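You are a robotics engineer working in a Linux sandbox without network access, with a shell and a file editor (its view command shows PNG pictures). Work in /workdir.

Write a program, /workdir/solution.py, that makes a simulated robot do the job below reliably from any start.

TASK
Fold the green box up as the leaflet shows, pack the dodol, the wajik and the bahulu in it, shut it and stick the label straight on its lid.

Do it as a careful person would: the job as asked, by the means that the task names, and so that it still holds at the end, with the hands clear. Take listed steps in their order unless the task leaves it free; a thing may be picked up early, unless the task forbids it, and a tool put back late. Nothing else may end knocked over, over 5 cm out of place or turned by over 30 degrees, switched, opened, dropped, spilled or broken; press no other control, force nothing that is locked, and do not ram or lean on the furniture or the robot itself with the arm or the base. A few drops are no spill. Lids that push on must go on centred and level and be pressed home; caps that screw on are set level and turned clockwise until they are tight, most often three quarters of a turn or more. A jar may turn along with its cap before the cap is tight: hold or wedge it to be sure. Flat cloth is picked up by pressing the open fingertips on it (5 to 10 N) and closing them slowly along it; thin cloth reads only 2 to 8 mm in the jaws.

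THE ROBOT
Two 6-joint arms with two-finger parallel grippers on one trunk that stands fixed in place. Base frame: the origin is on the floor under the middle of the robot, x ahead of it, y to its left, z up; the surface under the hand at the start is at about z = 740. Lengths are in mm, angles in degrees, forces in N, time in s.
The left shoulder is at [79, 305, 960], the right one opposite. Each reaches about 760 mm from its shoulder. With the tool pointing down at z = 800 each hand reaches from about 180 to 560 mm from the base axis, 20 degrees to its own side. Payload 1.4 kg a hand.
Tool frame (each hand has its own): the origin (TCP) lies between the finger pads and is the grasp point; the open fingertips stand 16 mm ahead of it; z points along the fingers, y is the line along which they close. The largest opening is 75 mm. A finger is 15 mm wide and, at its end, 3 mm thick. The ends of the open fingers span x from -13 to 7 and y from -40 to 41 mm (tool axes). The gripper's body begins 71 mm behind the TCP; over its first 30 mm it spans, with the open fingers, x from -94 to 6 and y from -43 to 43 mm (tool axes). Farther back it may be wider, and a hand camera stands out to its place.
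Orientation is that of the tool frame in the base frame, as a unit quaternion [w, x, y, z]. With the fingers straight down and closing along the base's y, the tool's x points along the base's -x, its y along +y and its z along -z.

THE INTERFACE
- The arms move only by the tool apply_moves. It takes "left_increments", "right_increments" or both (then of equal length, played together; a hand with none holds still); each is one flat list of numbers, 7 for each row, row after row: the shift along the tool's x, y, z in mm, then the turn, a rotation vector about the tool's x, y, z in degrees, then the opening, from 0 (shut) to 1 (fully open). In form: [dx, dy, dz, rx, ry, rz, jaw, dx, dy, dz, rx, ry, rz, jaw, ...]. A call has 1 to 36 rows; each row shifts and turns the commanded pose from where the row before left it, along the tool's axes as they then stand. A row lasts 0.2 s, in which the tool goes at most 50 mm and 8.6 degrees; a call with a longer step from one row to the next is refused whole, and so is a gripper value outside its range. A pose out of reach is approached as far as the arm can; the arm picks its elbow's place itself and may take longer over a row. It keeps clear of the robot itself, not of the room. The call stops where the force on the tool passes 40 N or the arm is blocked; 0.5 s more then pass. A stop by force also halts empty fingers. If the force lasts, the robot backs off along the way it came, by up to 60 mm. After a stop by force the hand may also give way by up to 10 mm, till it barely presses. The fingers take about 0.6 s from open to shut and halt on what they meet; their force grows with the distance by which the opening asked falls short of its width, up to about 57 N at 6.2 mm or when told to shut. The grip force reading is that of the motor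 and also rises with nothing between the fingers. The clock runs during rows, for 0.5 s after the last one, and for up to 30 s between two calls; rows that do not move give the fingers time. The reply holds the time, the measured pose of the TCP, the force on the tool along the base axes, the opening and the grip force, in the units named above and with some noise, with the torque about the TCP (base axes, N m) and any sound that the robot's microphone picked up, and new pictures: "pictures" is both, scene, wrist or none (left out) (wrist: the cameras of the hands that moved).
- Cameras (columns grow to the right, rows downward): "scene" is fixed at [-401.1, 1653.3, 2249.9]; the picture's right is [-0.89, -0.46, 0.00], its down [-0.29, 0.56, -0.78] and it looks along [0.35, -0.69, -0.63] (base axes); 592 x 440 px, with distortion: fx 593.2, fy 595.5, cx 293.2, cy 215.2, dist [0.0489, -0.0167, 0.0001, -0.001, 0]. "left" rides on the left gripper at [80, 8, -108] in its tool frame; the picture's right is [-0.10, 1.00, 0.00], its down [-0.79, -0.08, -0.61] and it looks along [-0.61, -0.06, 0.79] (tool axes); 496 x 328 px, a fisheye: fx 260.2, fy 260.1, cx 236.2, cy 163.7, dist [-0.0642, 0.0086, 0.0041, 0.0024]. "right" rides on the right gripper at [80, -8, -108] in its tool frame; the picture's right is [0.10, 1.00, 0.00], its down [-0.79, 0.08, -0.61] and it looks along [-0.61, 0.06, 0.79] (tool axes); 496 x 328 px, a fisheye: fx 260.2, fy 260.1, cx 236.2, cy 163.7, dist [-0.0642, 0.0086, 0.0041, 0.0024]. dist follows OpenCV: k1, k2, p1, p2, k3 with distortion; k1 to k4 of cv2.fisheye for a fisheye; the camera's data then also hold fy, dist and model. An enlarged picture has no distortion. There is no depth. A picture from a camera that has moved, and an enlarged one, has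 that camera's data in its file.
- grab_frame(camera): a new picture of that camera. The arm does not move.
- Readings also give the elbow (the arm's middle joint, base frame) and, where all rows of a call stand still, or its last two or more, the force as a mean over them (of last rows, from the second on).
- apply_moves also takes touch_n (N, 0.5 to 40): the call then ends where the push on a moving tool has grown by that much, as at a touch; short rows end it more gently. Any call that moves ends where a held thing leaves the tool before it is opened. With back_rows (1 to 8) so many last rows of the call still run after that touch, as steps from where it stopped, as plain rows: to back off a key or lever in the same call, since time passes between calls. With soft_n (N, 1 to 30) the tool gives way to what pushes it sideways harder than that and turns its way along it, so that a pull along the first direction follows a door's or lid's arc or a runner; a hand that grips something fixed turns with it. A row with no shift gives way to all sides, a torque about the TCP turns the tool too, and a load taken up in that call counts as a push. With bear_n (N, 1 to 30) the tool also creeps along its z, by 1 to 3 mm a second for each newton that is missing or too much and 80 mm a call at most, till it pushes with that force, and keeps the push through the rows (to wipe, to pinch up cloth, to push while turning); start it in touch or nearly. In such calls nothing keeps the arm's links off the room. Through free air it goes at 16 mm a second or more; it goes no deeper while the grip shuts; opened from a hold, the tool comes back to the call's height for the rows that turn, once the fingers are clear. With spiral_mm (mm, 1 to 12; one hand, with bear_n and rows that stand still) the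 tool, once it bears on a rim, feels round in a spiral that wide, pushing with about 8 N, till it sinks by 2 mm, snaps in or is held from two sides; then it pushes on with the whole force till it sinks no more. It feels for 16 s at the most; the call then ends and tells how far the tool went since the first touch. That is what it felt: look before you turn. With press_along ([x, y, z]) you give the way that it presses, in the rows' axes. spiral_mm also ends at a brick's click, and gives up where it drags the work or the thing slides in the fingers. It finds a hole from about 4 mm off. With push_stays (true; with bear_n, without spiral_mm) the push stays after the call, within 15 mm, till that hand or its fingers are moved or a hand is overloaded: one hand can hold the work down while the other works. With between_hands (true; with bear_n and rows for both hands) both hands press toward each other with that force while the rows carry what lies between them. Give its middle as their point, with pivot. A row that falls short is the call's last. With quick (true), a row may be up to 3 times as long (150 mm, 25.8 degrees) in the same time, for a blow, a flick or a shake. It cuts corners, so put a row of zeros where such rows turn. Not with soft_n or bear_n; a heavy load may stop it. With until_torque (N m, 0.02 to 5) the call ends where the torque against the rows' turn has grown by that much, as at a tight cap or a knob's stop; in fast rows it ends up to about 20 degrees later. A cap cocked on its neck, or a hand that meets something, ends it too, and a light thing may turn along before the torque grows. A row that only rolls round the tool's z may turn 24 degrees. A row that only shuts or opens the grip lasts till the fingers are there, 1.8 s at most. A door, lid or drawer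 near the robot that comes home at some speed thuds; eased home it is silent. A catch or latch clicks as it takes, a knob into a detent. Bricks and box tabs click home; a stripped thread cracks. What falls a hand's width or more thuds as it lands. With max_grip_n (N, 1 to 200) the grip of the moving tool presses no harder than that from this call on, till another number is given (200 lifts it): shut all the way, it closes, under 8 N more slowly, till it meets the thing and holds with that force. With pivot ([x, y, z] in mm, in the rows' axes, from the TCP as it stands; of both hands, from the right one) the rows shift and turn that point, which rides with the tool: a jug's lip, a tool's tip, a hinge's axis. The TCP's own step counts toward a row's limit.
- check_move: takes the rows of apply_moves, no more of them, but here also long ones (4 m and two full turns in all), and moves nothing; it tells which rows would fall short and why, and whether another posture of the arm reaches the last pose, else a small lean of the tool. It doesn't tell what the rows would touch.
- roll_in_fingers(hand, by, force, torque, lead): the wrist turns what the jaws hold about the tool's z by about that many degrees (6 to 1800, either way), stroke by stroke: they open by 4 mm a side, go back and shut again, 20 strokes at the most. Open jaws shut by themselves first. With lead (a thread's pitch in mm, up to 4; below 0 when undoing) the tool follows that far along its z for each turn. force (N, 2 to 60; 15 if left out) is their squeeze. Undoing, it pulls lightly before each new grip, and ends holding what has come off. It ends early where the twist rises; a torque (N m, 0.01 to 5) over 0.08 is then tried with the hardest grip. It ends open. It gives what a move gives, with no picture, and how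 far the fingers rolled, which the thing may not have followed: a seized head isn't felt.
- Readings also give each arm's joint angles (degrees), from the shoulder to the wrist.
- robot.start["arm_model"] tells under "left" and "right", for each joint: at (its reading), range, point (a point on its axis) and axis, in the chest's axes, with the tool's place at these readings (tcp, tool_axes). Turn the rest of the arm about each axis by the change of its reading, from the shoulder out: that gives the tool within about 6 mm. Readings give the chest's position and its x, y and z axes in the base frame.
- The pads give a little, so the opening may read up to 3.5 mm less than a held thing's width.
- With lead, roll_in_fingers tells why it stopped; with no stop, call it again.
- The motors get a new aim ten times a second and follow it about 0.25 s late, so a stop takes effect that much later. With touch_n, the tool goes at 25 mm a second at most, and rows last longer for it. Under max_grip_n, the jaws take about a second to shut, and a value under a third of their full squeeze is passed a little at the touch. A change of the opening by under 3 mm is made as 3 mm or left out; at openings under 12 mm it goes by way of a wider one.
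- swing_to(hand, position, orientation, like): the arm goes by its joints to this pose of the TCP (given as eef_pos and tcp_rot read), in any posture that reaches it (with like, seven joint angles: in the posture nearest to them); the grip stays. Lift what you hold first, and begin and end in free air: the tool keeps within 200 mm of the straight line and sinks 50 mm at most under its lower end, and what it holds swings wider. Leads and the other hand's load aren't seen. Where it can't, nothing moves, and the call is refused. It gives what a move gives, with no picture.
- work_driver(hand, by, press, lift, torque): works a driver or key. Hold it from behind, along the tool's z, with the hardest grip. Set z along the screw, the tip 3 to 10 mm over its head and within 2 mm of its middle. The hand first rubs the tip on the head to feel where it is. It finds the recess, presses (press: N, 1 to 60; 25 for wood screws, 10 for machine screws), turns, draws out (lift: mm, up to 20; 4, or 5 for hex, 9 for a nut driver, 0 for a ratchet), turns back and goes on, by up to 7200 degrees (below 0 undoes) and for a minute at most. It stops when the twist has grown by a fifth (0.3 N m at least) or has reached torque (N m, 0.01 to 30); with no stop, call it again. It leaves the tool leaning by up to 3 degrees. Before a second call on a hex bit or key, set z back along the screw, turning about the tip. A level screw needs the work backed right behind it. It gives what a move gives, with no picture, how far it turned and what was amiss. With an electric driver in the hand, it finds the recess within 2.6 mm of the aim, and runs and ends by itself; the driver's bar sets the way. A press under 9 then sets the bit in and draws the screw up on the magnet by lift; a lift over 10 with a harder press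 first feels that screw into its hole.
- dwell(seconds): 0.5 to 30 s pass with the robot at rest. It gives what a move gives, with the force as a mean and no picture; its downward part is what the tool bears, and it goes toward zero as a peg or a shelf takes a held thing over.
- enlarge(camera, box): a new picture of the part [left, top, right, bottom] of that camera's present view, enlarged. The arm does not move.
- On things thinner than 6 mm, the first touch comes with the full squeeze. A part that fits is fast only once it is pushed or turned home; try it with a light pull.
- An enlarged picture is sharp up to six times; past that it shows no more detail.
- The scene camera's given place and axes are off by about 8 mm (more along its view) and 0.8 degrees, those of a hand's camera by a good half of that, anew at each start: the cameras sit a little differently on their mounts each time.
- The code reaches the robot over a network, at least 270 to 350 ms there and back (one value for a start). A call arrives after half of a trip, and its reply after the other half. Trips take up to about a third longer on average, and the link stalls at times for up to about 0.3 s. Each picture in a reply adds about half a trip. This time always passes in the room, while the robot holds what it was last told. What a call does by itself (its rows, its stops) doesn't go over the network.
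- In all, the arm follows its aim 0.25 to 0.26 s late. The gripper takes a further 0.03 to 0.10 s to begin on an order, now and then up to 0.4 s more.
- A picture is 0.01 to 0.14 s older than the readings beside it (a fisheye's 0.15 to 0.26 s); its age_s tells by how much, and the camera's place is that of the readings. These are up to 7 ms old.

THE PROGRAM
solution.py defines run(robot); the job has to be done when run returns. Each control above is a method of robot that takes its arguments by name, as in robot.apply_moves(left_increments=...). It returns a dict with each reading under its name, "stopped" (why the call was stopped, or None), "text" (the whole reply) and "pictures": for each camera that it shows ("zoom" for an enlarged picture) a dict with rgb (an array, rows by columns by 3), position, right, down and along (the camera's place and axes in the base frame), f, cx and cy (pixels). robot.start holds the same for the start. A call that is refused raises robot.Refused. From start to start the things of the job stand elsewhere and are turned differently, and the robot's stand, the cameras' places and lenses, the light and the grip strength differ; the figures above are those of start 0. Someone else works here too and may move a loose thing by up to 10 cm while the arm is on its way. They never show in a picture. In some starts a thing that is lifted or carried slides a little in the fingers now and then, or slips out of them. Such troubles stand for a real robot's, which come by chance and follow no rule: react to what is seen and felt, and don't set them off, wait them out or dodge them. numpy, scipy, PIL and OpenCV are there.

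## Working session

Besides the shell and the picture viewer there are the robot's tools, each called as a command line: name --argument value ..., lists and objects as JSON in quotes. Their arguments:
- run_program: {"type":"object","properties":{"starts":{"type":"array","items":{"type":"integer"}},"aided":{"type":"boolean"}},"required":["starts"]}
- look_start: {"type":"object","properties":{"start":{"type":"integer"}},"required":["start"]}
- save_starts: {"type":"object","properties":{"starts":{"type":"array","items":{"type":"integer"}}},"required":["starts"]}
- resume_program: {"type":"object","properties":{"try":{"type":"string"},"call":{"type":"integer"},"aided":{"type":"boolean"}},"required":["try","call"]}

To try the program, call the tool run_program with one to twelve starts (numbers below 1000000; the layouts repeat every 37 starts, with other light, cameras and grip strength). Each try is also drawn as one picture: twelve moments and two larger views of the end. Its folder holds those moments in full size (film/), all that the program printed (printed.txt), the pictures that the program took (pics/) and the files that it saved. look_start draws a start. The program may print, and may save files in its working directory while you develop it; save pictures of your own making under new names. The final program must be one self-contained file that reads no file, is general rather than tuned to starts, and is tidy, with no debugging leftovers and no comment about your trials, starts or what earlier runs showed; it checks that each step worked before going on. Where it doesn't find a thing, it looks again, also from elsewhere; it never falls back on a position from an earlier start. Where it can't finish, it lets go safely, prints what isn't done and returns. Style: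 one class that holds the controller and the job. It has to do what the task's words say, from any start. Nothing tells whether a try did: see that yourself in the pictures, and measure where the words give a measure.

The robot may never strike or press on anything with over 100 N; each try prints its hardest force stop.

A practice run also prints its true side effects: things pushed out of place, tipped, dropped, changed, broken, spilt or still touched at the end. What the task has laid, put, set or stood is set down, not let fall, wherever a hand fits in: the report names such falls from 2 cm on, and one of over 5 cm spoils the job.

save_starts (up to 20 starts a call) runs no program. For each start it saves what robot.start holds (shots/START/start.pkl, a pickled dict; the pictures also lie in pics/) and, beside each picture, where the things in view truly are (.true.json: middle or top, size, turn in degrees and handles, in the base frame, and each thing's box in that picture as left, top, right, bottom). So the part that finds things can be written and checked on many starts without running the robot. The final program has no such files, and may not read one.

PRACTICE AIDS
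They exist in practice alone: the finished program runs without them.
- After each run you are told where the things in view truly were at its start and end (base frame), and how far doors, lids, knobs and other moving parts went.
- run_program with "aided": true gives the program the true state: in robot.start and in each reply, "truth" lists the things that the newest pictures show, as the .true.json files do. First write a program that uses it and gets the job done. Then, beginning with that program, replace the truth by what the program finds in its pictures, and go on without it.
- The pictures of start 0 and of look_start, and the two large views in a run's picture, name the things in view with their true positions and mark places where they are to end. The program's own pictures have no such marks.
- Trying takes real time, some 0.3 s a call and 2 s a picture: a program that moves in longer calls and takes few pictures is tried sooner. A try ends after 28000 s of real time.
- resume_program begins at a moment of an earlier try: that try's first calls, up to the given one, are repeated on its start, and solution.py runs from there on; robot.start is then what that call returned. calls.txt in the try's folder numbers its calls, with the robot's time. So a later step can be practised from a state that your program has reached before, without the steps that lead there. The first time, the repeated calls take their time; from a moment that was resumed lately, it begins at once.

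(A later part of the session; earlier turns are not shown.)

```bash
cd /workdir && cat src/20_vision.py
```

```text
    # ---------------------------------------------------------------- the box's shape

    def build_blank(self):
        """The panels, and points along their cut edges and creases."""
        table = dict(MIDDLE_PANELS)
        for h in HANDS:
            for name, (parent, crease, outline) in SIDE_PANELS.items():
                table[f"{h} {name}"] = (f"{h} {parent}" if parent in SIDE_PANELS else parent, -SIDE[h] * X, crease,
                                        (np.array(outline) * (-SIDE[h], 1))[::-SIDE[h]])
        floor = np.array([(-1, -1), (1, -1), (1, 1), (-1, 1)]) * (FLOOR_X, FLOOR_Y)
        self.panels = {"floor": SimpleNamespace(parent=None, outline=floor, line=["floor"])}
        for name, (parent, way, crease, outline) in table.items():
            self.panels[name] = SimpleNamespace(
                parent=parent, way=way, hinge=way * crease + Z * HALF_CARD, axis=np.cross(way, Z),
                outline=np.array(outline, float), line=self.panels[parent].line + [name])
        names = list(self.panels)
        lines = [("floor", "floor", (np.array(SLOT) * (sx, sy))[::sx * sy]) for sx in (1, -1) for sy in (1, -1)]
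        for name, panel in self.panels.items():
            hull = cv2.convexHull(panel.outline.astype(np.float32))[:, 0]
            panel.normals = unit(np.roll(hull, -1, 0) - hull) @ [[0, -1], [1, 0]]
            panel.limits = dot(panel.normals, hull)
            panel.length = norm(panel.outline[0] - panel.outline[-1])
            if panel.parent:
                lines += [(name, name, panel.outline[[-1, 0]]), (panel.parent, name, panel.outline[[0, -1]])]
            if panel.parent and name not in ("back", "lid"):
                lines.append((name, "floor", panel.outline))
        rows = []
        for name, crease, line in lines:
            points, ways = dotted(line, 5.0)
            for point, way in zip(points, ways):
                inside = [p for p in self.panels.values() if p.parent == name and crease == "floor"
                          and abs(point @ p.way[:2] - p.hinge @ p.way) < 2.5]
                if not inside or name == "floor":
                    rows.append((*point, way[1], -way[0], names.index(name), names.index(crease)))
        rows = np.array(rows)
        self.edges = SimpleNamespace(points=np.c_[rows[:, :2], np.full(len(rows), HALF_CARD)],
                                     normals=np.c_[rows[:, 2:4], np.zeros(len(rows))],
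                                     panel=rows[:, 4].astype(int), crease=rows[:, 5].astype(int))
        self.moved_by = np.array([[other in panel.line[1:] for other in names] for panel in self.panels.values()])

    def folded(self, angles=None):
        """Each panel's motion from the flat blank to its place at these crease angles."""
        angles = {**self.angles, **(angles or {})}
        poses = {"floor": np.eye(4)}
        for name, panel in list(self.panels.items())[1:]:
            poses[name] = poses[panel.parent] @ swing(panel.hinge, panel.axis, angles[name])
        return poses

    @property
    def box(self):
        return planar(*self.box_places[-1])

    def hidden(self, eye, points, poses, balls):
        """Which points (box frame) the box itself or an arm hides from the eye."""
        sights = points - eye
        length = norm(sights)
        out = np.zeros(len(points), bool)
        for panel, place in zip(self.panels.values(), poses):
            start, ways = carry(inv(place), eye), sights @ place[:3, :3]
            t = (HALF_CARD - start[2]) / np.where(abs(ways[:, 2]) < 1e-6, 1e-6, ways[:, 2])
            hits = start[:2] + ways[:, :2] * t[:, None]
            out |= (t > 0) & ((1 - t) * length > 1.5) & (hits @ panel.normals.T < panel.limits + 0.5).all(1)
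        centres, radii = balls[0] - eye, balls[1]
        far = norm(centres)
        along = (sights / length[:, None]) @ centres.T
        near = far ** 2 - along ** 2 < (radii + 1.5 + 0.02 * far) ** 2
        return out | (near & (along > 0) & (along < length[:, None] + radii) & (far > 40)).any(1)

    def edge_points(self, eye, angles):
        """The edges of the faces that are turned toward the eye, in the box frame."""
        poses = np.array(list(self.folded(angles).values()))
        e, own = self.edges, poses[self.edges.panel]
        middle = (own[:, :3, :3] @ e.points[..., None])[..., 0] + own[:, :3, 3]
        outward, up = (own[:, :3, :3] @ e.normals[..., None])[..., 0], own[:, :3, 2]
        facing = dot(unit(eye - middle), up)
        fold = np.array([{**self.angles, **angles}[name] for name in self.panels])[e.crease]
        side = np.sign(facing)
        mitre = np.clip(-side * np.tan(np.radians(fold) / 2), -2, 0.6)
        points = middle + HALF_CARD * (up * side[:, None] + outward * mitre[:, None])
        usable = (abs(facing) > 0.15) & ((e.crease == 0) | (fold > 25))
        return points, outward, up, usable, poses

    # ---------------------------------------------------------------- seeing the box

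    def shoot(self, h):
        """A new view of a hand's camera. The things that it shows are noted."""
        self.reply = {**self.reply, **self.robot.grab_frame(camera=h)}
        view = self.prepare(h, self.reply["pictures"][h])
        view.found = {} if self.arms[h].white is None else self.notice(view)
        return view

    def prepare(self, h, camera):
        """A picture with what the fitting needs: where the arms are in it, and the part that they leave free."""
        rgb = cv2.GaussianBlur(camera["rgb"].astype(np.float32), (0, 0), 0.6)
        view = SimpleNamespace(hand=h, camera=camera, rgb=rgb, green=rgb[..., 1] - rgb[..., 0], light=rgb.mean(2),
                               q=self.joints(h), free=np.ones(rgb.shape[:2], np.uint8))
        view.balls = carry(inv(self.eye(view)), np.vstack([self.true_balls(k, self.joints(k), self.width(k)) for k in HANDS]))
        for centre, radius, pixel in zip(view.balls, np.tile(self.radii, 2), project(camera, view.balls)):
            if norm(centre) > 40 and centre[2] > 0:
                size = camera["f"] * np.arcsin(min(0.99, (radius + 3) / norm(centre))) + 3
                cv2.circle(view.free, tuple(pixel.astype(int)), int(size), 0, -1)
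        return view

    def eye(self, view, learnt=None):
        """The true pose of the camera that took a view."""
        a = self.arms[view.hand]
        learnt = a.learnt if learnt is None else learnt
        return self.true_pose(a, view.q, learnt) @ a.mount @ motion(learnt[12:18])

    def find_edges(self, view, eye, angles, reach):
        """Looks across each visible edge of the model for the edge in the picture."""
        points, outward, up, usable, poses = self.edge_points(eye[:3, 3], angles)
        local = inv(eye)
        pixels = project(view.camera, carry(local, points))
        height, width = view.light.shape
        usable &= (abs(pixels - (width / 2, height / 2)) < (width / 2 - 4, height / 2 - 4)).all(1)
        usable &= unit(carry(local, points))[:, 2] > 0.55
        index = np.flatnonzero(usable)
        index = index[~self.hidden(eye[:3, 3], points[index], poses, (carry(eye, view.balls), np.tile(self.radii, 2)))]
        points, outward, pixels = points[index], outward[index], pixels[index]
        across = unit(project(view.camera, carry(local, points + np.cross(up[index], outward))) - pixels)[:, ::-1] * (1, -1)
        across *= np.sign(dot(project(view.camera, carry(local, points + outward)) - pixels, across))[:, None]
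        offsets = np.arange(-reach - 3.5, reach + 3.6, 0.5)
        line = pixels[:, None] + across[:, None] * offsets[:, None]
        green, light = sample(view.green, line), sample(view.light, line)
        inside, beyond = green[:, :-10], green[:, 10:]
        is_green = inside > 0.17 * light[:, :-10] + 3
        colour = (green[:, 3:-7] - green[:, 7:-3]) / np.maximum(inside, 8)
        shade = abs(light[:, 3:-7] - light[:, 7:-3]) / (light[:, :-10] + light[:, 10:] + 10) * 2
        on_green = (beyond > 0.17 * light[:, 10:] + 3) & (np.minimum(green[:, 7:-3], green[:, 8:-2]) > 0.15 * light[:, 7:-3])
        found, strength = peak(is_green * np.where(on_green, np.minimum(shade * 1.5, shade * 0.3 + 0.2), colour),
                               offsets[5:-5], reach)
        return SimpleNamespace(index=index, points=points, across=across, target=pixels + across * found[:, None],
                               off=found, strength=strength, poses=poses)

    def fit_box(self, view, eye, guess, spread, reaches):
        """Fits the camera's pose (box frame) and the creases to a view.

        spread: how far the box (shift, yaw) and the camera (turn, shift) may be off.
        """
        names, free = list(self.panels), self.unsure
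        columns = [names.index(name) for name in free]
        prior = np.r_[spread[0], spread[0], spread[1], [spread[2]] * 3, [spread[3]] * 3, list(free.values())] ** -2.0
        x, start = np.zeros(len(prior)), eye

        def state():
            return (inv(planar(*x[:3], 0)) @ start @ motion(x[3:9]),
                    {name: guess.get(name, self.angles[name]) + d for name, d in zip(free, x[9:])})

        for reach in reaches:
            eye, angles = state()
            e = self.find_edges(view, eye, angles, reach)
            good = e.strength > 0.14
            index, points, across, off = e.index[good], e.points[good], e.across[good], e.off[good]
            local = carry(inv(eye), points)
            slope = np.stack([dot(project(view.camera, local + d * 0.1) - project(view.camera, local), across) * 10
                              for d in np.eye(3)], -1)
            in_box = slope @ eye[:3, :3].T
            parts = [in_box[:, :2], np.radians(np.cross(points, in_box)[:, 2:]),
                     -np.radians(np.cross(local, slope)), -slope]
            for name, column in zip(free, columns):
                panel, place = self.panels[name], e.poses[column]
                parts.append((np.radians(np.cross(points - carry(place, panel.hinge), in_box) @ (place[:3, :3] @ panel.axis))
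                              * self.moved_by[self.edges.panel[index], column])[:, None])
            jacobian, change = np.hstack(parts), np.zeros(len(x))
            trust = np.clip(e.strength[good] / 0.5, 0.25, 1) ** 2 * np.where(self.edges.crease[index] > 0, 0.3, 1)
            for scale in (reach, reach / 2, reach / 3, reach / 4, reach / 4):
                weight = trust / (1 + ((off - jacobian @ change) / scale) ** 2) ** 2 / max(1, reach / 2) ** 2
                normal, pull = jacobian.T @ (jacobian * weight[:, None]), jacobian.T @ (weight * off)
                change = np.linalg.solve(normal + np.diag(prior), pull - prior * x)
            x = x + change
        eye, angles = state()
        normal, pull = normal[3:, 3:], pull[3:] - normal[3:] @ change
        creases = np.linalg.inv(normal[6:, 6:] + np.diag(prior[9:]))
        hit = np.zeros(len(e.index), bool)
        hit[good] = abs(off - jacobian @ change) < 1.3
        doubt = np.diag(np.linalg.inv(jacobian.T @ (jacobian * weight[:, None]) + np.diag(prior))) ** 0.5
        return SimpleNamespace(
            eye=eye, angles=angles, moved=x[:3], doubt=dict(zip(free, doubt[9:])), place_doubt=doubt[:3],
            hits=hit.sum(), share=hit.mean() if len(hit) else 0.0, score=hit.sum() - 0.7 * (~hit).sum(), edges=e, hit=hit,
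            seen={name: hit[(self.edges.panel[e.index] == k) & (self.edges.crease[e.index] == 0)] for k, name in enumerate(names)},
            normal=normal[:6, :6] - normal[:6, 6:] @ creases @ normal[6:, :6],
            pull=pull[:6] - normal[:6, 6:] @ creases @ (pull[6:] - prior[9:] * x[9:]))

    def scan(self, view, fit, name):
        """Tries a crease at all its angles, and fits the box anew with the best one."""
        def score(angle):
            e = self.find_edges(view, fit.eye, {**fit.angles, name: angle}, 3)
            return (1.7 * (e.strength > 0.14) * np.exp(-(e.off / 2.2) ** 2) - 0.7).sum()

        best = max(range(-3 if name == "lid" else -45, 115, 3), key=score)
        new = self.fit_box(view, fit.eye, {**fit.angles, name: best}, (3, 1, 0.5, 2), (4, 3, 2, 2))
        return new if new.score > fit.score + 8 and new.seen[name].sum() > max(9, 0.6 * len(new.seen[name])) else fit

    # ---------------------------------------------------------------- learning the arms

    def fit_mount(self, view):
        """Finds how the camera sits on the open hand, from the fingers' outline."""
        h = view.hand
        a = self.arms[h]
        points, ways = (np.vstack(v) * (1, SIDE[h], 1) for v in zip(*(dotted(np.array(line, float), 2.5)
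                                                                     for line in GRIPPER_OUTLINE)))
        image = view.rgb[..., 1]
        dark = np.median(image[-38:-13, 170:330])
        x, prior = np.zeros(6), ARM_SPREAD[12:18] ** -2.0

        def pixels(x, ahead=0.0):
            return project(view.camera, carry(inv(a.mount @ motion(x)), points + ways * ahead))

        for reach in (24, 18, 12, 8, 4, 2, 2):
            here = pixels(x)
            across = unit(pixels(x, 0.2) - here)[:, ::-1] * (SIDE[h], -SIDE[h])
            offsets = np.arange(-reach - 4, reach + 4.1, 0.5)
            line = sample(image, here[:, None] + across[:, None] * offsets[:, None])
            off, strength = peak((line[:, 8:-4] - line[:, 4:-8]) * (line[:, :-12] < dark * 1.6)
                                 * (line[:, 12:] > 1.35 * line[:, :-12]), offsets[6:-6], reach)
            jacobian = np.stack([dot(pixels(x + d * 0.01) - here, across) * 100 for d in np.eye(6)], -1)
            change = np.zeros(6)
            for scale in (reach, reach / 2, reach / 4, reach / 4):
                weight = (strength > 12) / (1 + ((off - jacobian @ change) / scale) ** 2) ** 2 / max(1, reach / 2) ** 2
                normal = jacobian.T @ (jacobian * weight[:, None]) + np.diag(prior)
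                change = np.linalg.solve(normal, jacobian.T @ (weight * off) - prior * x)
            x = x + change
        if (weight > 0.5).mean() < 0.55:
            return False
        a.mean[12:18] = a.learnt[12:18] = x
        a.weight[12:18, 12:18] = np.linalg.inv(np.linalg.inv(normal) + np.diag([0.05] * 3 + [0.3] * 3) ** 2)
        return True

    def look_errors(self, looks):
        """How far the model is off at some looks of one hand, its slopes, and the unknowns that these belong to."""
        h, size = looks[0].hand, len(ARM_MEAN)
        many = SimpleNamespace(hand=h, **{k: np.array([getattr(look, k) for look in looks])
                                          for k in ("q", "eye", "place")})
        places = np.array(self.box_places)[many.place]

        def error(d):
            return six(inv(planar(*(places + d[size:]).T) @ many.eye) @ self.eye(many, self.arms[h].learnt + d[:size]))

        off = error(np.zeros(size + 3))
        slopes = np.stack([(error(d * 0.01) - off) * 100 for d in np.eye(size + 3)], -1)
        return off, slopes, [np.r_[np.arange(size) + HANDS.index(h) * size, 2 * size + 3 * k + np.arange(3)]
                             for k in many.place]

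    def remember(self, view, fit):
        """Keeps what a fit tells about the camera's pose over the box, and learns from it."""
        soften = np.linalg.inv(np.eye(6) + fit.normal * LOOK_NOISE ** 2)
        look = SimpleNamespace(hand=view.hand, q=view.q, eye=fit.eye, place=len(self.box_places) - 1,
                               normal=soften @ fit.normal, pull=soften @ fit.pull)
        if self.looks and not self.touched:
            off, slope, index = (v[0] for v in self.look_errors([look]))
            noise = np.linalg.inv(look.normal + 1e-4 * np.eye(6))
            off = off - noise @ look.pull
            self.touched = off @ np.linalg.solve(slope @ self.doubt[np.ix_(index, index)] @ slope.T + noise, off) > 60
        if self.touched:
            place = self.eye(view) @ inv(fit.eye)
            self.box_places.append(np.r_[place[:2, 3], heading(place)])
            look.place, self.touched = look.place + 1, False
        self.looks.append(look)
        self.adjust()

    def adjust(self, rounds=2):
        """Finds the arms' errors and the box's places that agree best with all the looks."""
        size = len(ARM_MEAN)
        for _ in range(rounds):
            normal = np.diag(np.r_[np.zeros(2 * size), np.full(3 * len(self.box_places), 1e-3)])
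            pull = np.zeros(len(normal))
            for i, (h, a) in enumerate(self.arms.items()):
                own = np.arange(size) + i * size
                normal[np.ix_(own, own)] += a.weight
                pull[own] -= a.weight @ (a.learnt - a.mean)
                looks = [look for look in self.looks if look.hand == h]
                for look, off, slope, index in zip(looks, *self.look_errors(looks)) if looks else ():
                    force = look.pull - look.normal @ off
                    look.misfit = force @ np.linalg.solve(look.normal + 1e-3 * np.eye(6), force)
                    trust = 1 / (1 + look.misfit / 40) if len(looks) > 4 else 1
                    normal[np.ix_(index, index)] += trust * slope.T @ look.normal @ slope
                    pull[index] += trust * slope.T @ force
            change = np.linalg.solve(normal, pull)
            for i, a in enumerate(self.arms.values()):
                a.learnt = a.learnt + change[i * size:(i + 1) * size]
            self.box_places = list(self.box_places + change[2 * size:].reshape(-1, 3))
        self.doubt = np.linalg.inv(normal)
        for a in self.arms.values():
            a.goal = self.true_pose(a, a.q, a.learnt)

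    def look(self, h, view=None, guesses=({},)):
        """Looks at the box and updates its place and its creases. Returns the fit if the box was seen."""
        view, fits = view or self.shoot(h), []
        known = sum(look.hand == h for look in self.looks) > 4
        fine, wide = (6, 4, 3, 2, 2), (20, 16, 12, 8, 5, 3, 2, 2)

        def starts():
            if known:
                yield self.box, guesses, (3, 1, 0.5, 2), fine if len(guesses) == 1 else wide[2:]
            if self.box_places:
                yield self.box, guesses, (15, 4, 0.7, 3) if known else (20, 5, 4, 20), wide
            for guess in guesses[:2]:
                for place in [] if any(fit.share > 0.6 for fit in fits) else self.spot_box(view, guess):
                    yield place, [guess], (20, 6, 0.7, 3) if known else (25, 6, 4, 20), wide

        for place, shapes, spread, reaches in starts():
            fits += [self.fit_box(view, inv(place) @ self.eye(view), guess, spread, reaches) for guess in shapes]
            if self.box_places and max(fit.share for fit in fits) > 0.7:
                break
        fit = max(fits, key=lambda fit: fit.score, default=None)
        for name, doubt in self.unsure.items() if fit and known else ():
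            if doubt > 2 and "top" not in name and fit.seen[name].sum() < 0.5 * len(fit.seen[name]) - 2:
                fit = self.scan(view, fit, name)
        if fit is None or fit.hits < 50 or fit.share < 0.45:
            return None
        for name, doubt in fit.doubt.items():
            self.angles[name], self.unsure[name] = fit.angles[name], min(self.unsure[name], max(1.5 * doubt, 1.0))
        self.remember(view, fit)
        return fit

    def vantages(self, h, target, far=(190, 290), count=500, tilt=32, high=0.27):
        """Free poses in which a hand's camera looks down on a point, and how far the arm has to go for each."""
        a = self.arms[h]
        turns = (spin(self.random.uniform(-tilt, tilt, (count, 3)) * (1, 1, 0), 1.0)
                 @ spin(Z, self.random.uniform(-180, 180, count)) @ spin(Y, 180))
        goals = placed(turns, target, carry(a.mount, unit((0, -high, 1)) * self.random.uniform(*far, (count, 1))))
        q, spare = self.motor_angles(h, goals)
        goals, q = goals[spare > 5], q[spare > 5]
        body = self.body(h, q, OPEN)
        good = np.minimum(self.room(body), self.gap(body[:, 1], self.box_slabs())) > 14
        good &= goals[:, 2, 3] > TABLE + 45
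        return goals[good], norm((q[good] - a.q) * (2, 2, 1.5, 1, 1, 0.7))

    def in_sight(self, h, goal, points, poses):
        """Which points (box frame) the camera of an open hand would see from a pose."""
        eye = inv(self.box) @ goal @ self.arms[h].mount
        local = carry(inv(eye), points)
        seen = (abs(project(self.robot.start["pictures"][h], local) - (248, 150)) < (230, 140)).all(1) & (local[:, 2] > 0)
        hand = self.hand_balls(h, inv(self.box) @ goal, OPEN), self.radii[:len(self.hand)]
        seen[seen] = ~self.hidden(eye[:3, 3], points[seen], poses, hand)
        return seen

    def insight(self, h, goal, names):
        """How well a hand's camera would see, from a pose, the worst of some creases and the box as a whole."""
        eye = inv(self.box) @ goal @ self.arms[h].mount
        points, outward, up, usable, poses = self.edge_points(eye[:3, 3], {})
        usable[usable] = self.in_sight(h, goal, points[usable], poses)
        ways = points - eye[:3, 3]
        across = unit(np.cross(np.cross(up, outward), ways)) / norm(ways)[:, None]
        seen = [usable.sum() / 130]
        for name in names:
            k, panel = list(self.panels).index(name), self.panels[name]
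            moves = np.cross(poses[k, :3, :3] @ panel.axis, points - carry(poses[k], panel.hinge))
            seen.append(norm(dot(moves, across) * usable * self.moved_by[self.edges.panel, k]) / 0.6)
        return min(*seen, 1.2)

    def inspect(self, h, after, disturbed=(), mishaps=()):
        """Finds out how the creases stand that a step should have brought to these angles."""
        after = {name: angle for name, angle in after.items() if name in self.panels}
        before = {name: self.angles[name] for name in after}
        guesses = [{name: before[name] + (after[name] - before[name]) * t for name in after} for t in (1, 0, 0.55, 1.25)]
        guesses[2:] = mishaps or guesses[2:]
        self.angles.update(after)
        self.unsure.update({name: max(self.unsure[name], 2.5) for name in self.unsure if abs(self.angles[name]) > 8})
        names = [name for name in after if "top" not in name]
        self.unsure.update({**dict.fromkeys(disturbed, 7.0), **dict.fromkeys(after, 3.0), **dict.fromkeys(names, 12.0)})
        middle = np.mean([carry(self.folded()[name], [*self.panels[name].outline.mean(0), 0]) for name in ["floor", *names]], 0)
        for attempt in range(9):
            hand = h if attempt % 3 < 2 else OTHER[h]
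            if attempt or self.insight(hand, self.arms[hand].goal, names) < 0.7:
                goals, far = self.vantages(hand, carry(self.box, middle), (190, 290) if attempt < 2 else (250, 380))
                near = np.argsort(far + (far < 35 * bool(attempt)) * 500)[:30]
                if not len(near):
                    continue
                best = max(near, key=lambda k: self.insight(hand, goals[k], names) - far[k] / 400 + self.random.uniform(0, 0.1))
                with suppress(Snag):
                    self.reach(hand, goals[best], OPEN)
            fit = self.look(hand, guesses=guesses if after else ({},))
            if fit and all(fit.doubt[name] < 4 + 5 * ("inner" in name) and fit.seen[name].sum() >= 0.4 * len(fit.seen[name]) for name in names):
                return True
            self.unsure.update(dict.fromkeys(names, 12.0))
        return False

    def calibrate(self, h, count):
        """Looks at the flat blank from postures that differ widely. Returns the views."""
        a, n, views = self.arms[h], 3000, []
        tips = np.c_[self.random.uniform(220, 470, n), self.box[1, 3] + self.random.uniform(-240, 240, n),
                     TABLE + self.random.uniform(95, 190, n)]
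        goals = pose(spin(np.c_[self.random.uniform(-42, 42, (n, 2)), np.zeros(n)], 1.0)
                     @ spin(Z, self.random.uniform(-180, 180, n)) @ spin(Y, 180.0), tips)
        q, spare = self.motor_angles(h, goals)
        goals, q = goals[spare > 8], q[spare > 8]
        local = carry(inv(goals @ a.mount) @ self.box, self.edges.points[::6])
        pixels = project(self.robot.start["pictures"][h], local)
        good = (((pixels > 10) & (pixels < (485, 230))).all(-1) & (local[..., 2] > 0)).mean(-1) > 0.55
        body = self.body(h, q[good], OPEN)
        good[good] = np.minimum(self.room(body), self.apart(body, self.stance(OTHER[h]))) > 25
        goals, q = goals[good], q[good] * (2, 2, 1.5, 1, 1, 0.5)
        chosen = [norm(q - q.mean(0)).argmax()]
        while len(chosen) < min(count, len(q)):
            chosen.append(norm(q[:, None] - q[chosen]).min(1).argmax())
        while chosen:
            nearest = min(chosen, key=lambda k: norm(q[k] - a.q * (2, 2, 1.5, 1, 1, 0.5)))
            chosen.remove(nearest)
            with suppress(Snag):
                self.travel(h, goals[nearest], OPEN)
                views.append(self.shoot(h))
                self.look(h, views[-1])
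        return views

    def spot_box(self, view, angles):
        """Poses at which the box, as it is folded, covers the green of a view."""
        red, green, blue = np.moveaxis(view.rgb, -1, 0)
        evidence = np.where((green > 1.25 * red + 4) & (green > 1.08 * blue + 3), 1.0, -1.0) * view.free
        grid = np.stack(choices(np.arange(-225, 230, 25.0), np.arange(-105, 280, 25.0), [HALF_CARD]), -1)
        points = np.vstack([carry(fold, grid[(grid[:, :2] @ panel.normals.T < panel.limits).all(1)])
                            for panel, fold in zip(self.panels.values(), self.folded(angles).values())])
        known = len(self.looks) > 8
        middle, spread = (self.box_places[-1], np.array([130, 130, 35])) if known else ((380, 0, 0), np.array([250, 330, 180]))
        places = middle + spread * self.random.uniform(-1, 1, (3000 if known else 9000, 3))
        for size in (24, 16, 10, 6, 4):
            local = carry(inv(self.eye(view)) @ planar(*places.T), points)
            pixels = project(view.camera, local).astype(np.float32)
            scores = (cv2.remap(evidence, pixels[..., 0], pixels[..., 1], cv2.INTER_NEAREST) * (local[..., 2] > 0)).sum(1)
            best = []
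            while len(best) < 4 and scores.max() > 15:
                best.append(places[scores.argmax()])
                scores[norm(wrap((places - best[-1]) * (0.25, 0.25, 1))) < 18] = 0
            if not best:
                return []
            places = np.vstack([best, np.repeat(best, 250, 0) + self.random.normal(0, size, (250 * len(best), 3)) * (1, 1, 0.4)])
        return [planar(*place) for place in best]
```

```bash
cd /workdir && cat ckl.py; ls -t *.py | head -12; cat vw.py | head -40; cat diag.py | head -30
```

```text
import sys,glob
_a=sys.argv; sys.argv=_a[:1]
exec(open('/workdir/dry.py').read().split("if __name__")[0]); sys.argv=_a
def ck(run,k):
    global p
    state,start,truth,n=pickle.load(open(glob.glob(f'/workdir/runs/{run}/ck{k}_call*.pkl')[0],'rb'))
    p=Dry.__new__(Dry); p.__dict__.update(state); p.robot=SimpleNamespace(start=start); p.log=[]; p.clock=0; p.ok=False; p.n=0; p.skip=None; p.truth=truth
    return p
solution.py
ckl.py
pst.py
dry.py
feas.py
an20.py
stat.py
t8.py
t7.py
t6.py
vw.py
smoke.py
"""helpers for offline work on logged views"""
import pickle,glob,re,sys,time,json,os
exec(''.join(open(f).read() for f in sorted(glob.glob('/workdir/src/[0-8]*.py'))))
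np.set_printoptions(precision=1,suppress=True,linewidth=200)
TN=lambda n:'green box '+{'front':'front wall','back':'back wall','tuck':'tuck flap'}.get(n,n.replace('inner','inner wall').replace('outer','outer wall').replace('top','wall top').replace('wing','lid wing'))
def load(run):
    L=pickle.load(open(run+'/log.pkl','rb')); p=Packer(SimpleNamespace(start=L['start'])); V=L['views']; p.final=L['learnt']
    for h in HANDS:
        p.arms[h].learnt=L['learnt'][h]
        c=np.vstack([v['camera']['rgb'][::6,::6].reshape(-1,3) for v in V[:20] if v['h']==h]).astype(float); p.arms[h].white=np.median(c[c.min(1)>np.percentile(c.min(1),60)],0)
    v=V[min(19,len(V)-1)]; p.box_places=list(v['box']); t=v['truth']['green box']; p.offset=p.box@inv(planar(*t['centre'][:2],t['yaw'])); p.T={}
    for w in V[::-1]: p.T.update(w['truth'])
    p.reply=v['reply']; p.table_edge=150
    return p,V
def setup(p,v,final=None):
    for h in HANDS: p.arms[h].learnt=(final or v['learnt'])[h]
    p.reply=v['reply']; view=p.prepare(v['h'],v['camera']); view.q=v['q']
    p.angles=dict(v['angles']); p.unsure=dict(v['unsure']); p.box_places=list(v['box']); return view
def pic(p,f,jaw=75):
    """a view from a saved picture; the other arm is taken as parked"""
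    h=re.search('(left|right).png',f)[1]; c=json.load(open(f[:-3]+'json')); c=c.get('camera',c) if isinstance(c.get('camera'),dict) else c
    c={**p.robot.start['pictures'][h],**{k:c[k] for k in ('position','right','down','along')},'rgb':cv2.imread(f)[...,::-1].copy()}
    p.reply=dict(p.reply)
    for k,T in ((h,camera_pose(c)@inv(p.arms[h].mount)),(OTHER[h],pose(aimed(-Z,(-1,-.3*SIDE[OTHER[h]],0)),(260,420*SIDE[OTHER[h]],930)))):
        T=T@shift(0,0,-TIP); p.reply[k+'_eef_pos']=T[:3,3]; p.reply[k+'_tcp_rot']=Rotation.from_matrix(T[:3,:3]).as_quat()[[3,0,1,2]]; p.reply[k+'_grip_width']=jaw
    v=p.prepare(h,c); v.file=f; return v
def truth_pose(p,name,z=TABLE): t=p.T[name]; return p.offset@planar(*t['centre'][:2],t['yaw'],z)
def rectify(p,view,P,half=100,k=2):
    g=np.stack(np.meshgrid(np.arange(-half,half,1/k),np.arange(half,-half,-1/k),[0]),-1)[:,:,0]; px=project(view.camera,carry(inv(p.eye(view))@P,g)).astype(np.float32)
    return cv2.remap(view.camera['rgb'],px[...,0],px[...,1],cv2.INTER_CUBIC)
def true_angles(p,v): return {n:v['truth'].get(TN(n),{}).get('now',0.) for n in list(p.panels)[1:]}
def draw(p,view,eye,angles,k=2):
    im=cv2.resize(view.camera['rgb'],None,fx=k,fy=k,interpolation=cv2.INTER_CUBIC)
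    if eye is not None:
        e=p.find_edges(view,eye,angles,2); px=project(view.camera,carry(inv(eye),e.points))
        for u,s,o in zip(px,e.strength,e.off): cv2.circle(im,tuple(((u+.5)*k).astype(int)),1,(255,255,0) if s>.14 and abs(o)<1.3 else (255,0,0),-1)
    return im
def save(name,ims,cols):
    ims=ims+[0*ims[0]]*(-len(ims)%cols); cv2.imwrite(f'/workdir/v/{name}.png',np.vstack([np.hstack(ims[i:i+cols]) for i in range(0,len(ims),cols)])[...,::-1])
import sys; from maps import *
np.set_printoptions(precision=1, suppress=True, linewidth=200)
def gaps(s, h='right', top=4):
    for v in np.argsort(-s.gaps[h])[:top]:
        worst=sorted((float(P.gap(P.hand_balls(h,s.goals[v,k],s.jaws[v,k]),{n:sl},s.touch)),k,n) for k,S in enumerate(s.slabs) for n,sl in S.items())
        seen={}; [seen.setdefault(n,(round(g),k)) for g,k,n in worst]
        print('   v',v,'along',s.goals[v,1,:3,2]*10,'x',s.goals[v,1,:3,0]*10,list(seen.items())[:3])
def stages(s, place):
    for h in HANDS:
        idx=np.flatnonzero(s.gaps[h]>0); q,sp=P.motor_angles(h,place@s.goals[idx]); ok=sp.min(1)>3
        V=P.variants(s,h,place,3,24); H=P.variants(P.holders(s),OTHER[h],place,3,400) if s.held else []
        best=max((P.apart(j.body[:,None],np.array([k.body[1] for k in H])).min(0).max() for j in V[:12]),default=None) if H else None
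        print('  ',h,'gap ok',len(idx),'reach',ok.sum(),'best spare %.0f'%sp.min(1).max(initial=-99),'room',len(V),'holders',len(P.holders(s).goals) if s.held else 0,len(H),'apart',best)
if __name__=='__main__':
  for k in sys.argv[1].split(','):
    setA(**J[k][0]); s=J[k][1]()[0]; print(k,len(s.slabs)); gaps(s)
    for pl in eval(sys.argv[2]): print('  place',pl); stages(s,planar(*pl))
```

```bash
cd /workdir && cat > an21.py <<'EOF'
from vw import *
p,V=load('runs/037_start13')
ims=[]
for v in V:
    if v['n'] in (499,503,533,556,558,577,579,581,583,602,604,606):
        view=setup(p,v)
        i=V.index(v); nxt=V[min(i+1,len(V)-1)]
        im=cv2.resize(view.camera['rgb'],None,fx=.8,fy=.8,interpolation=cv2.INTER_AREA)
        cv2.putText(im,f"{v['n']} {v['h']} {'fit' if v['fit'] else 'NONE'}",(4,14),0,.5,(255,255,0),1); ims.append(im)
save('a',ims,4)
EOF
timeout 100 python3 an21.py
```

```text
(no output)
```

View /workdir/v/a.png

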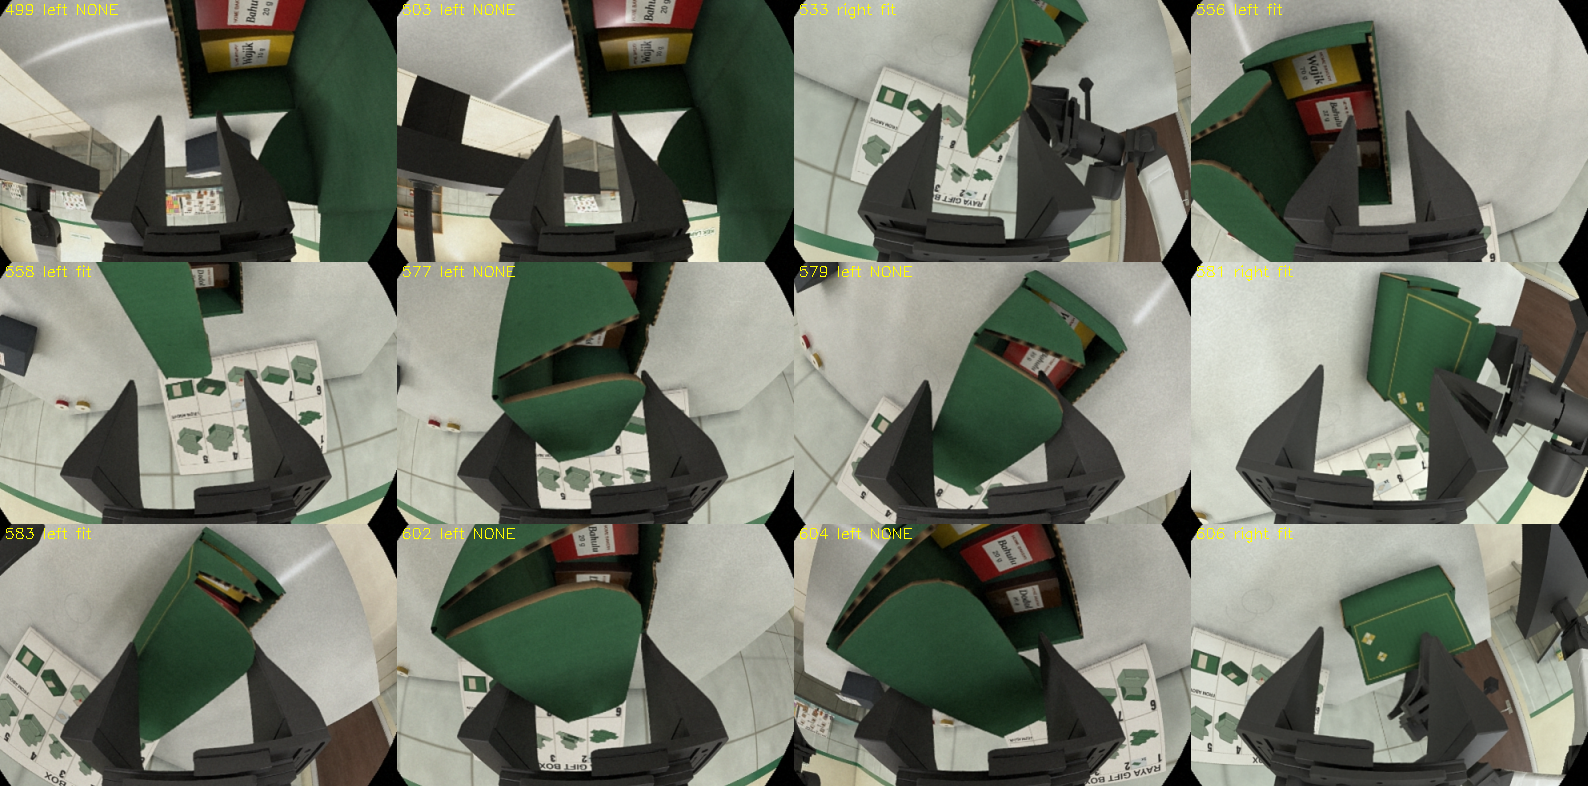

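```bash
cd /workdir/sim && cat s1.py lg.sh; grep -n "lim\|160\|latch\|mass\|sweet\|mu" sim.py | cut -c1-220 | head -40; grep -n "pre\w* *=" ../dry.py s1.py ../feas.py ../maps.py | cut -c1-260
```

```text
"""s1.py state place stage tries"""
from tr import *
state, place, stage, n = eval(sys.argv[1]), eval(sys.argv[2]), sys.argv[3], int(sys.argv[4])
p, r = fresh(9, state, place, int(os.environ.get('SEED', 0)))
for i, k in enumerate(prog.SWEETS) if stage == 'shut_lid' else ():
    a = r.m.jnt_qposadr[r.m.body(k).jntadr[0]]; P = inv(p.offset) @ p.box @ planar((i - 1) * 54, 3, 0, 12.3); r.d.qpos[a:a + 3] = P[:3, 3] / 1e3; r.d.qpos[a + 3:a + 7] = Rotation.from_matrix(P[:3, :3]).as_quat()[[3, 0, 1, 2]]; p.note(k, p.box @ planar((i - 1) * 54, 3, 0, 0))
for i in range(n):
    try:
        if getattr(p, stage)(): break
    except Exception: print(traceback.format_exc()[-300:])
    print(os.environ.get('TAG'), p.robot.n, {prog.short(k): (round(p.angles[k]), round(p.now(k))) for k in list(p.panels)[1:] if abs(p.now(k) - state.get(k.replace('left ', '').replace('right ', '').replace(' ', '_'), 0)) > 3})
keep(r)
sed -E 's/ (fw|bw|l[fboiw][a-z]{0,2}|r[a-z]{1,3}|llw)=(88|89|90|87|86|91)\.[0-9]//g' /workdir/sim/out/run_start9_$1/out.txt | grep -v '  look' | cut -c1-210 | tail -${2:-24}
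3:import mujoco as mj
20:        def geom(body, name, V, rgb, mu=.5, mass=None, ct=(1, 1), extra=''):
28:            return f'<geom name="{name}#{k}" {shape} friction="{mu} .005 .0001" mass="{mass if mass is not None else H.volume * 1e-9 * CARD_DENSITY}" contype="{ct[0]}" conaffinity="{ct[1]}" {extra}/>'
42:                X_ += f'<body name="{h}{i}" gravcomp="1"><inertial pos="{S(a.points[min(i + 1, 5)] / 1e3)}" mass="{(.3, .6, .6, .3, .2, .5)[i]}" diaginertia=".002 .002 .002"/><joint name="{h}{i}" pos="{S(a.points[i] /
45:            X_ += geom(h, h + ' palm', cube((-94, -43, -108), (6, 43, -86)), D, mass=.1, ct=c) + geom(h, h + ' motor', prism([(-44 + 28.5 * cos(k), 28.5 * sin(k)) for k in range(0, 360, 45)], -211, -108), D, mass=.1, 
46:            X_ += geom(h, h + ' camera', cube((74, 8 * SIDE[h] - 11, -147), (97, 8 * SIDE[h] + 11, -125)), None, mass=.02, ct=c) + geom(h, h + ' stalk', cube((-20, -4, -146), (80, 4, -138)), None, mass=.02, ct=c)
51:                X_ += geom(b, h + ' finger', np.array(lv(0, -7, 2.7) + lv(-28, -28, 7)) * m, D, MU_FINGER, .02, c, 'priority="1" solimp=".99 .999 .0005"') + geom(b, h + ' finger', np.array(lv(-28, -28, 7) + lv(-74, -6
52:                if sg == 1: X_ += geom(b, h + ' finger', cube((-2, -34, -88), (8.4, 24, -81.7)), D, MU_FINGER, .005, c, 'priority="1" solimp=".99 .999 .0005"')
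53:                X_ += geom(b, h + ' pad', np.array([(u, v, z) for z, x in ((-.5, -6.5), (-PAD, -6.5 - .7 * PAD)) for u in (x, 6) for v in (0, 1)]) * m, None, MU_PAD, .005, c, 'priority="2" condim="4" solimp=".99 .999 
54:            X_ += '</body>' * 8; eq += f'<joint joint1="{h}f1" joint2="{h}f-1" solref=".004 1" solimp=".99 .999 .001"/>'
60:                x += f'<joint name="{name}" pos="{S(p.hinge / 1e3)}" axis="{S(p.axis)}" range="{-2 if name == "lid" else LIMITS[0]} {178 if name == "tuck" else LIMITS[1]}" damping=".002" armature="2e-5" stiffness=".1"
77:        X_ += f'<body name="label" gravcomp="1" {PQ(L)}><freejoint/><inertial pos="0 0 0" mass=".002" diaginertia="1e-5 1e-5 1e-5"/>' + geom('label', 'label', cube((-30, -40, 0.1), (30, 40, .7)), (225, 220, 205), .8, 
80:        s.m = m = mj.MjModel.from_xml_string(f'<mujoco><compiler angle="degree" autolimits="true"/><option timestep=".002" integrator="implicitfast" cone="elliptic" impratio="{IMPRATIO}" noslip_iterations="4"><flag mu
183:            t = np.float32(dd) / np.minimum(D[..., 0], -1e-6); ok = t < zb[y0:y1, x0:x1]
../dry.py:4:np.set_printoptions(precision=0, suppress=True, linewidth=200)
../maps.py:18:pre=dict(inner=33,top=20); pre2=dict(pre,wing=88,tuck=86); pre3=dict(pre2,front=84); pre4=dict(pre3,back=86,lid=-60,front=86); pre4b=dict(pre4,inner=33,top=20); pre5=dict(pre4b,front_ear=80,back_ear=80)
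```

```bash
cd /workdir && cat src/15_room.py
```

```text
    # ---------------------------------------------------------------- clearance

    def build_gripper(self):
        """Balls (x, y, z, radius) that fill the shut fingers and the rest of the left hand."""
        finger, rim = [], []
        for depth in (2, 7, 13, 20, 28, 37, 47, 58, 70):
            r = np.interp(depth, (0, 28, 66), (1.5, 3.6, 11.5))
            back = -6.5 - 0.85 * depth + r
            row = np.linspace(back, 6.5 - r, 2 + int((6 - back) / max(2 * r, 11)))
            finger += [(x, r, -depth, r) for x in row]
            rim += [depth in (2, 37, 70) and x in (row[0], row[-1]) for x in row]
        palm = [(x, y, -96, 14) for x in (-80, -56, -32, -8) for y in (-30, -10, 10, 30)]
        rest = [(-44, 0, z, 31) for z in (-136, -161, -186)] + [(x, 5, -142, 7) for x in (0, 20, 40, 60)] + [(86, 8, -135, 16)]
        self.fingers = np.vstack([finger, np.array(finger) * (1, -1, 1, 1)])
        self.hand = np.vstack([self.fingers, palm, rest])
        self.radii = np.r_[self.hand[:, 3], 31, 29, 35, 35, [32] * 6]
        self.rim = np.flatnonzero(rim * 2 + [abs(ball[1]) > 20 for ball in palm] + [True] * (len(rest) + 9) + [False])

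    def hand_balls(self, h, goal, jaw):
        """Centres of the balls that fill a hand."""
        opening = np.sign(self.hand[:, 1]) * (np.arange(len(self.hand)) < len(self.fingers))
        return carry(goal, self.hand[:, :3] * (1, SIDE[h], 1)
                     + Y * (opening * SIDE[h] * np.asarray(jaw)[..., None] / 2)[..., None])

    def balls(self, h, q, jaw):
        """Centres of the balls that fill an arm, in its own reckoning."""
        tool, points, axes = self.chain(self.arms[h], q)
        wrist = carry(tool, (-44, 0, -183))
        out = unit(points[..., 4, :] - wrist)
        more = [wrist + out * 45, wrist + out * 68] + [points[..., 3, :] + axes[..., 3, :] * d for d in (12, -12)]
        more += [points[..., 3, :] + (points[..., 2, :] - points[..., 3, :]) * t for t in np.linspace(0.2, 1, 5)]
        more.append(points[..., 1, :])
        return np.concatenate([self.hand_balls(h, tool, jaw), np.stack(more, -2)], -2)

    def true_balls(self, h, q, jaw):
        a = self.arms[h]
        return carry(self.base(a, a.learnt), self.balls(h, q + a.learnt[:6] + a.learnt[18:] * self.torques(a, q), jaw))

    def body(self, h, q, jaw, push=0):
        """An arm's balls as the robot reckons them from its orders, and as they truly are."""
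        return np.stack([self.balls(h, q + push * (SOFTNESS + GIVE), jaw), self.true_balls(h, q, jaw)], -3)

    def stance(self, h):
        a = self.arms[h]
        return self.body(h, a.q, a.jaw, a.push)

    def slabs(self, angles=None, place=np.eye(4)):
        """The panels that stand off the table and the sweets in the box, as slabs (pose, low corner, high corner)."""
        return {**{name: (place @ fold, np.r_[panel.outline.min(0), 0] + 18 * Y * ("wing" in name),
                           np.r_[panel.outline.max(0), 2 * HALF_CARD])
                   for (name, panel), fold in zip(self.panels.items(), self.folded(angles).values())
                   if (panel.outline @ fold[2, :2]).max() + fold[2, 3] > 8},
                **{name: block(place @ spot, SWEET) for name, spot in self.packed.items()}}

    def box_slabs(self):
        return self.slabs(place=self.box) if self.box_places else {}

    def gap(self, centres, slabs, touch=()):
        """What balls have to spare from slabs. The fingers may come nearer, and may touch some."""
        is_finger = np.arange(centres.shape[-2]) < len(self.fingers)
        spare, gaps = self.radii[:len(is_finger)] + np.where(is_finger, 2, 7), np.full(centres.shape[:-2], 99.0)
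        for name, (place, low, high) in slabs.items():
            first = len(self.fingers) if name in touch else 0
            distance = box_distance(carry(inv(place), centres[..., first:, :]), low, high)
            gaps = np.minimum(gaps, (distance - spare[first:]).min(-1))
        return gaps

    def room(self, body, touch=()):
        """What an arm has to spare from the robot's trunk and mast, its own shoulder, the table and the things that stand about."""
        true, count = body[..., 1, :, :], len(self.fingers)
        trunk = (box_distance(body[..., self.rim, :], *PLATE) - self.radii[self.rim]).min(-1) - (25, 8)
        above = true[..., 2] - self.radii - TABLE
        table = np.minimum(above[..., count:].min(-1) - 7, np.where(above[..., :count].min(-1) < -4, -9, 99))
        hand, (elbow, shoulder) = self.rim[:-9], np.moveaxis(body[..., 0, -2:, None, :], -3, 0)
        offs, along = body[..., 0, hand, :] - shoulder, unit(elbow - shoulder)
        own = norm(offs - along * np.maximum(dot(offs, along), 0)[..., None]) - self.radii[hand] - 62
        return np.min([trunk.min(-1), table, own.min(-1), true[..., 0].min(-1, where=abs(true[..., 1]) < 90, initial=200) - 95,
                       self.gap(true, self.obstacles, touch)], 0)

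    def apart(self, one, other):
        """What two arms have to spare from each other."""
        p, q, radii = one[..., self.rim, :], other[..., self.rim, :], self.radii[self.rim]
        square = dot(p, p)[..., None] + dot(q, q)[..., None, :] - 2 * p @ np.swapaxes(q, -1, -2)
        return ((np.sqrt(np.maximum(square, 0)) - radii - radii[:, None]).min((-1, -2)) - (29, 12)).min(-1)

    def between(self, a, start, end, step=38):
        """Rows of joint angles that lead evenly from one posture to another."""
        poses = self.chain(a, np.linspace(start, end, 9))[0]
        steps = six(inv(poses[:-1]) @ poses[1:])
        count = int(8 * max(norm(steps[:, 3:]).max() / step, norm(steps[:, :3]).max() / 8)) + 1
        return np.linspace(start, end, count + 1)[1:]

    def route(self, h, goal, jaw):
        """Rows of joint angles that take a hand to a pose through free air, or None."""
        a, other = self.arms[h], self.stance(OTHER[h])
        slabs = self.box_slabs()
        end = self.motor_angles(h, goal)[0]

        def room(q):
            body = self.body(h, np.stack([q, q], 1), np.array([jaw, a.jaw]))
            true = body[..., 1, :, :]
            return np.min([self.room(body), self.apart(body, other), self.gap(true, slabs) - a.load,
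                           true[..., 2].min(-1) - TABLE - 12 - a.load], (0, 2))

        def tries():
            for ups in (0, 0), (0, 50), (50, 0), (50, 50), (50, 120), (120, 50), (120, 120), (200, 200):
                yield [shift(0, 0, up) @ p for p, up in zip((a.goal, goal), ups) if up]
            for height in 170, 220, 255, 290:
                yield [shift(0, 0, max(TABLE + height - p[2, 3], 10)) @ p for p in (a.goal, goal)]
            for back in 40, 90:
                yield [a.goal @ shift(0, 0, -back), goal @ shift(0, 0, -back)]
            for _ in range(150):
                ends = [[p @ shift(0, 0, -self.random.uniform(20, 110)), shift(0, 0, self.random.uniform(20, 70)) @ p][self.random.integers(2)]
                        for p in (a.goal, goal)]
                vias = shift(self.random.normal(0, 55, 3) + self.random.normal(0, 45, (2, 3)) + (0, 40 * SIDE[h], 70)) @ ends
                yield [p for p in (ends[0], *vias, ends[1]) if self.random.random() < 0.7]

        first, last = room(np.array([a.q, end]))
        best, best_spare = None, -99
        for k, vias in enumerate(tries()):
            stops, spare = self.motor_angles(h, np.array([*vias, goal]))
            if spare[:-1].min(initial=9) < 0:
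                continue
            path = np.vstack([self.between(a, p, q, 19) for p, q in zip([a.q, *stops], stops)])
            count = np.arange(len(path))
            spare = (room(path) - np.min([first + count * 1.5, last + count[::-1] * 1.5, 13.5 + 0 * count], 0)).min()
            if spare > best_spare:
                best, best_spare = stops, spare
            if best_spare > -1.5 - k / 13:
                return np.vstack([self.between(a, p, q) for p, q in zip([a.q, *best], best)])
        return None

    def travel(self, h, goal, jaw=None):
        a = self.arms[h]
        jaw = a.jaw if jaw is None else jaw
        path = self.route(h, goal, jaw)
        if path is None and self.park(h):
            path = self.route(h, goal, jaw)
        if path is None:
            raise Snag(f"the {h} hand has no free way")
        self.follow(h, path, goal, jaw)

    def follow(self, h, path, goal, jaw):
        a = self.arms[h]
        if a.adrift:
            self.anchor(h)
        a.goal, a.jaw, a.effort, a.push, orders = goal, jaw, np.zeros(7), np.zeros(6), []
        for q in path:
            a.q, a.sense = q, np.clip(a.sense + (q - a.q) / 0.25, -1, 1)
            orders.append(self.order(a))
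        self.send({h: orders})

    def park(self, h):
        """Takes a hand to its own side of the table, if there is a way. Tells whether it went."""
        a, goal = self.arms[h], pose(aimed(-Z, (-1, -0.3 * SIDE[h], 0)), (260, 420 * SIDE[h], 930))
        path = self.route(h, goal, a.jaw) if norm(a.goal[:3, 3] - goal[:3, 3]) > 40 else None
        if path is not None:
            self.follow(h, path, goal, a.jaw)
        return path is not None

    def reach(self, h, goal, jaw=None, body=None):
        """Brings a hand to a pose, with the other one out of the way of it and of its work."""
        jaw = self.arms[h].jaw if jaw is None else jaw
        body = self.body(h, self.motor_angles(h, goal)[0], jaw) if body is None else body
        if self.apart(body, self.stance(OTHER[h])).min() < 25 or self.route(h, goal, jaw) is None:
            self.park(OTHER[h])
        self.travel(h, goal, jaw)
```

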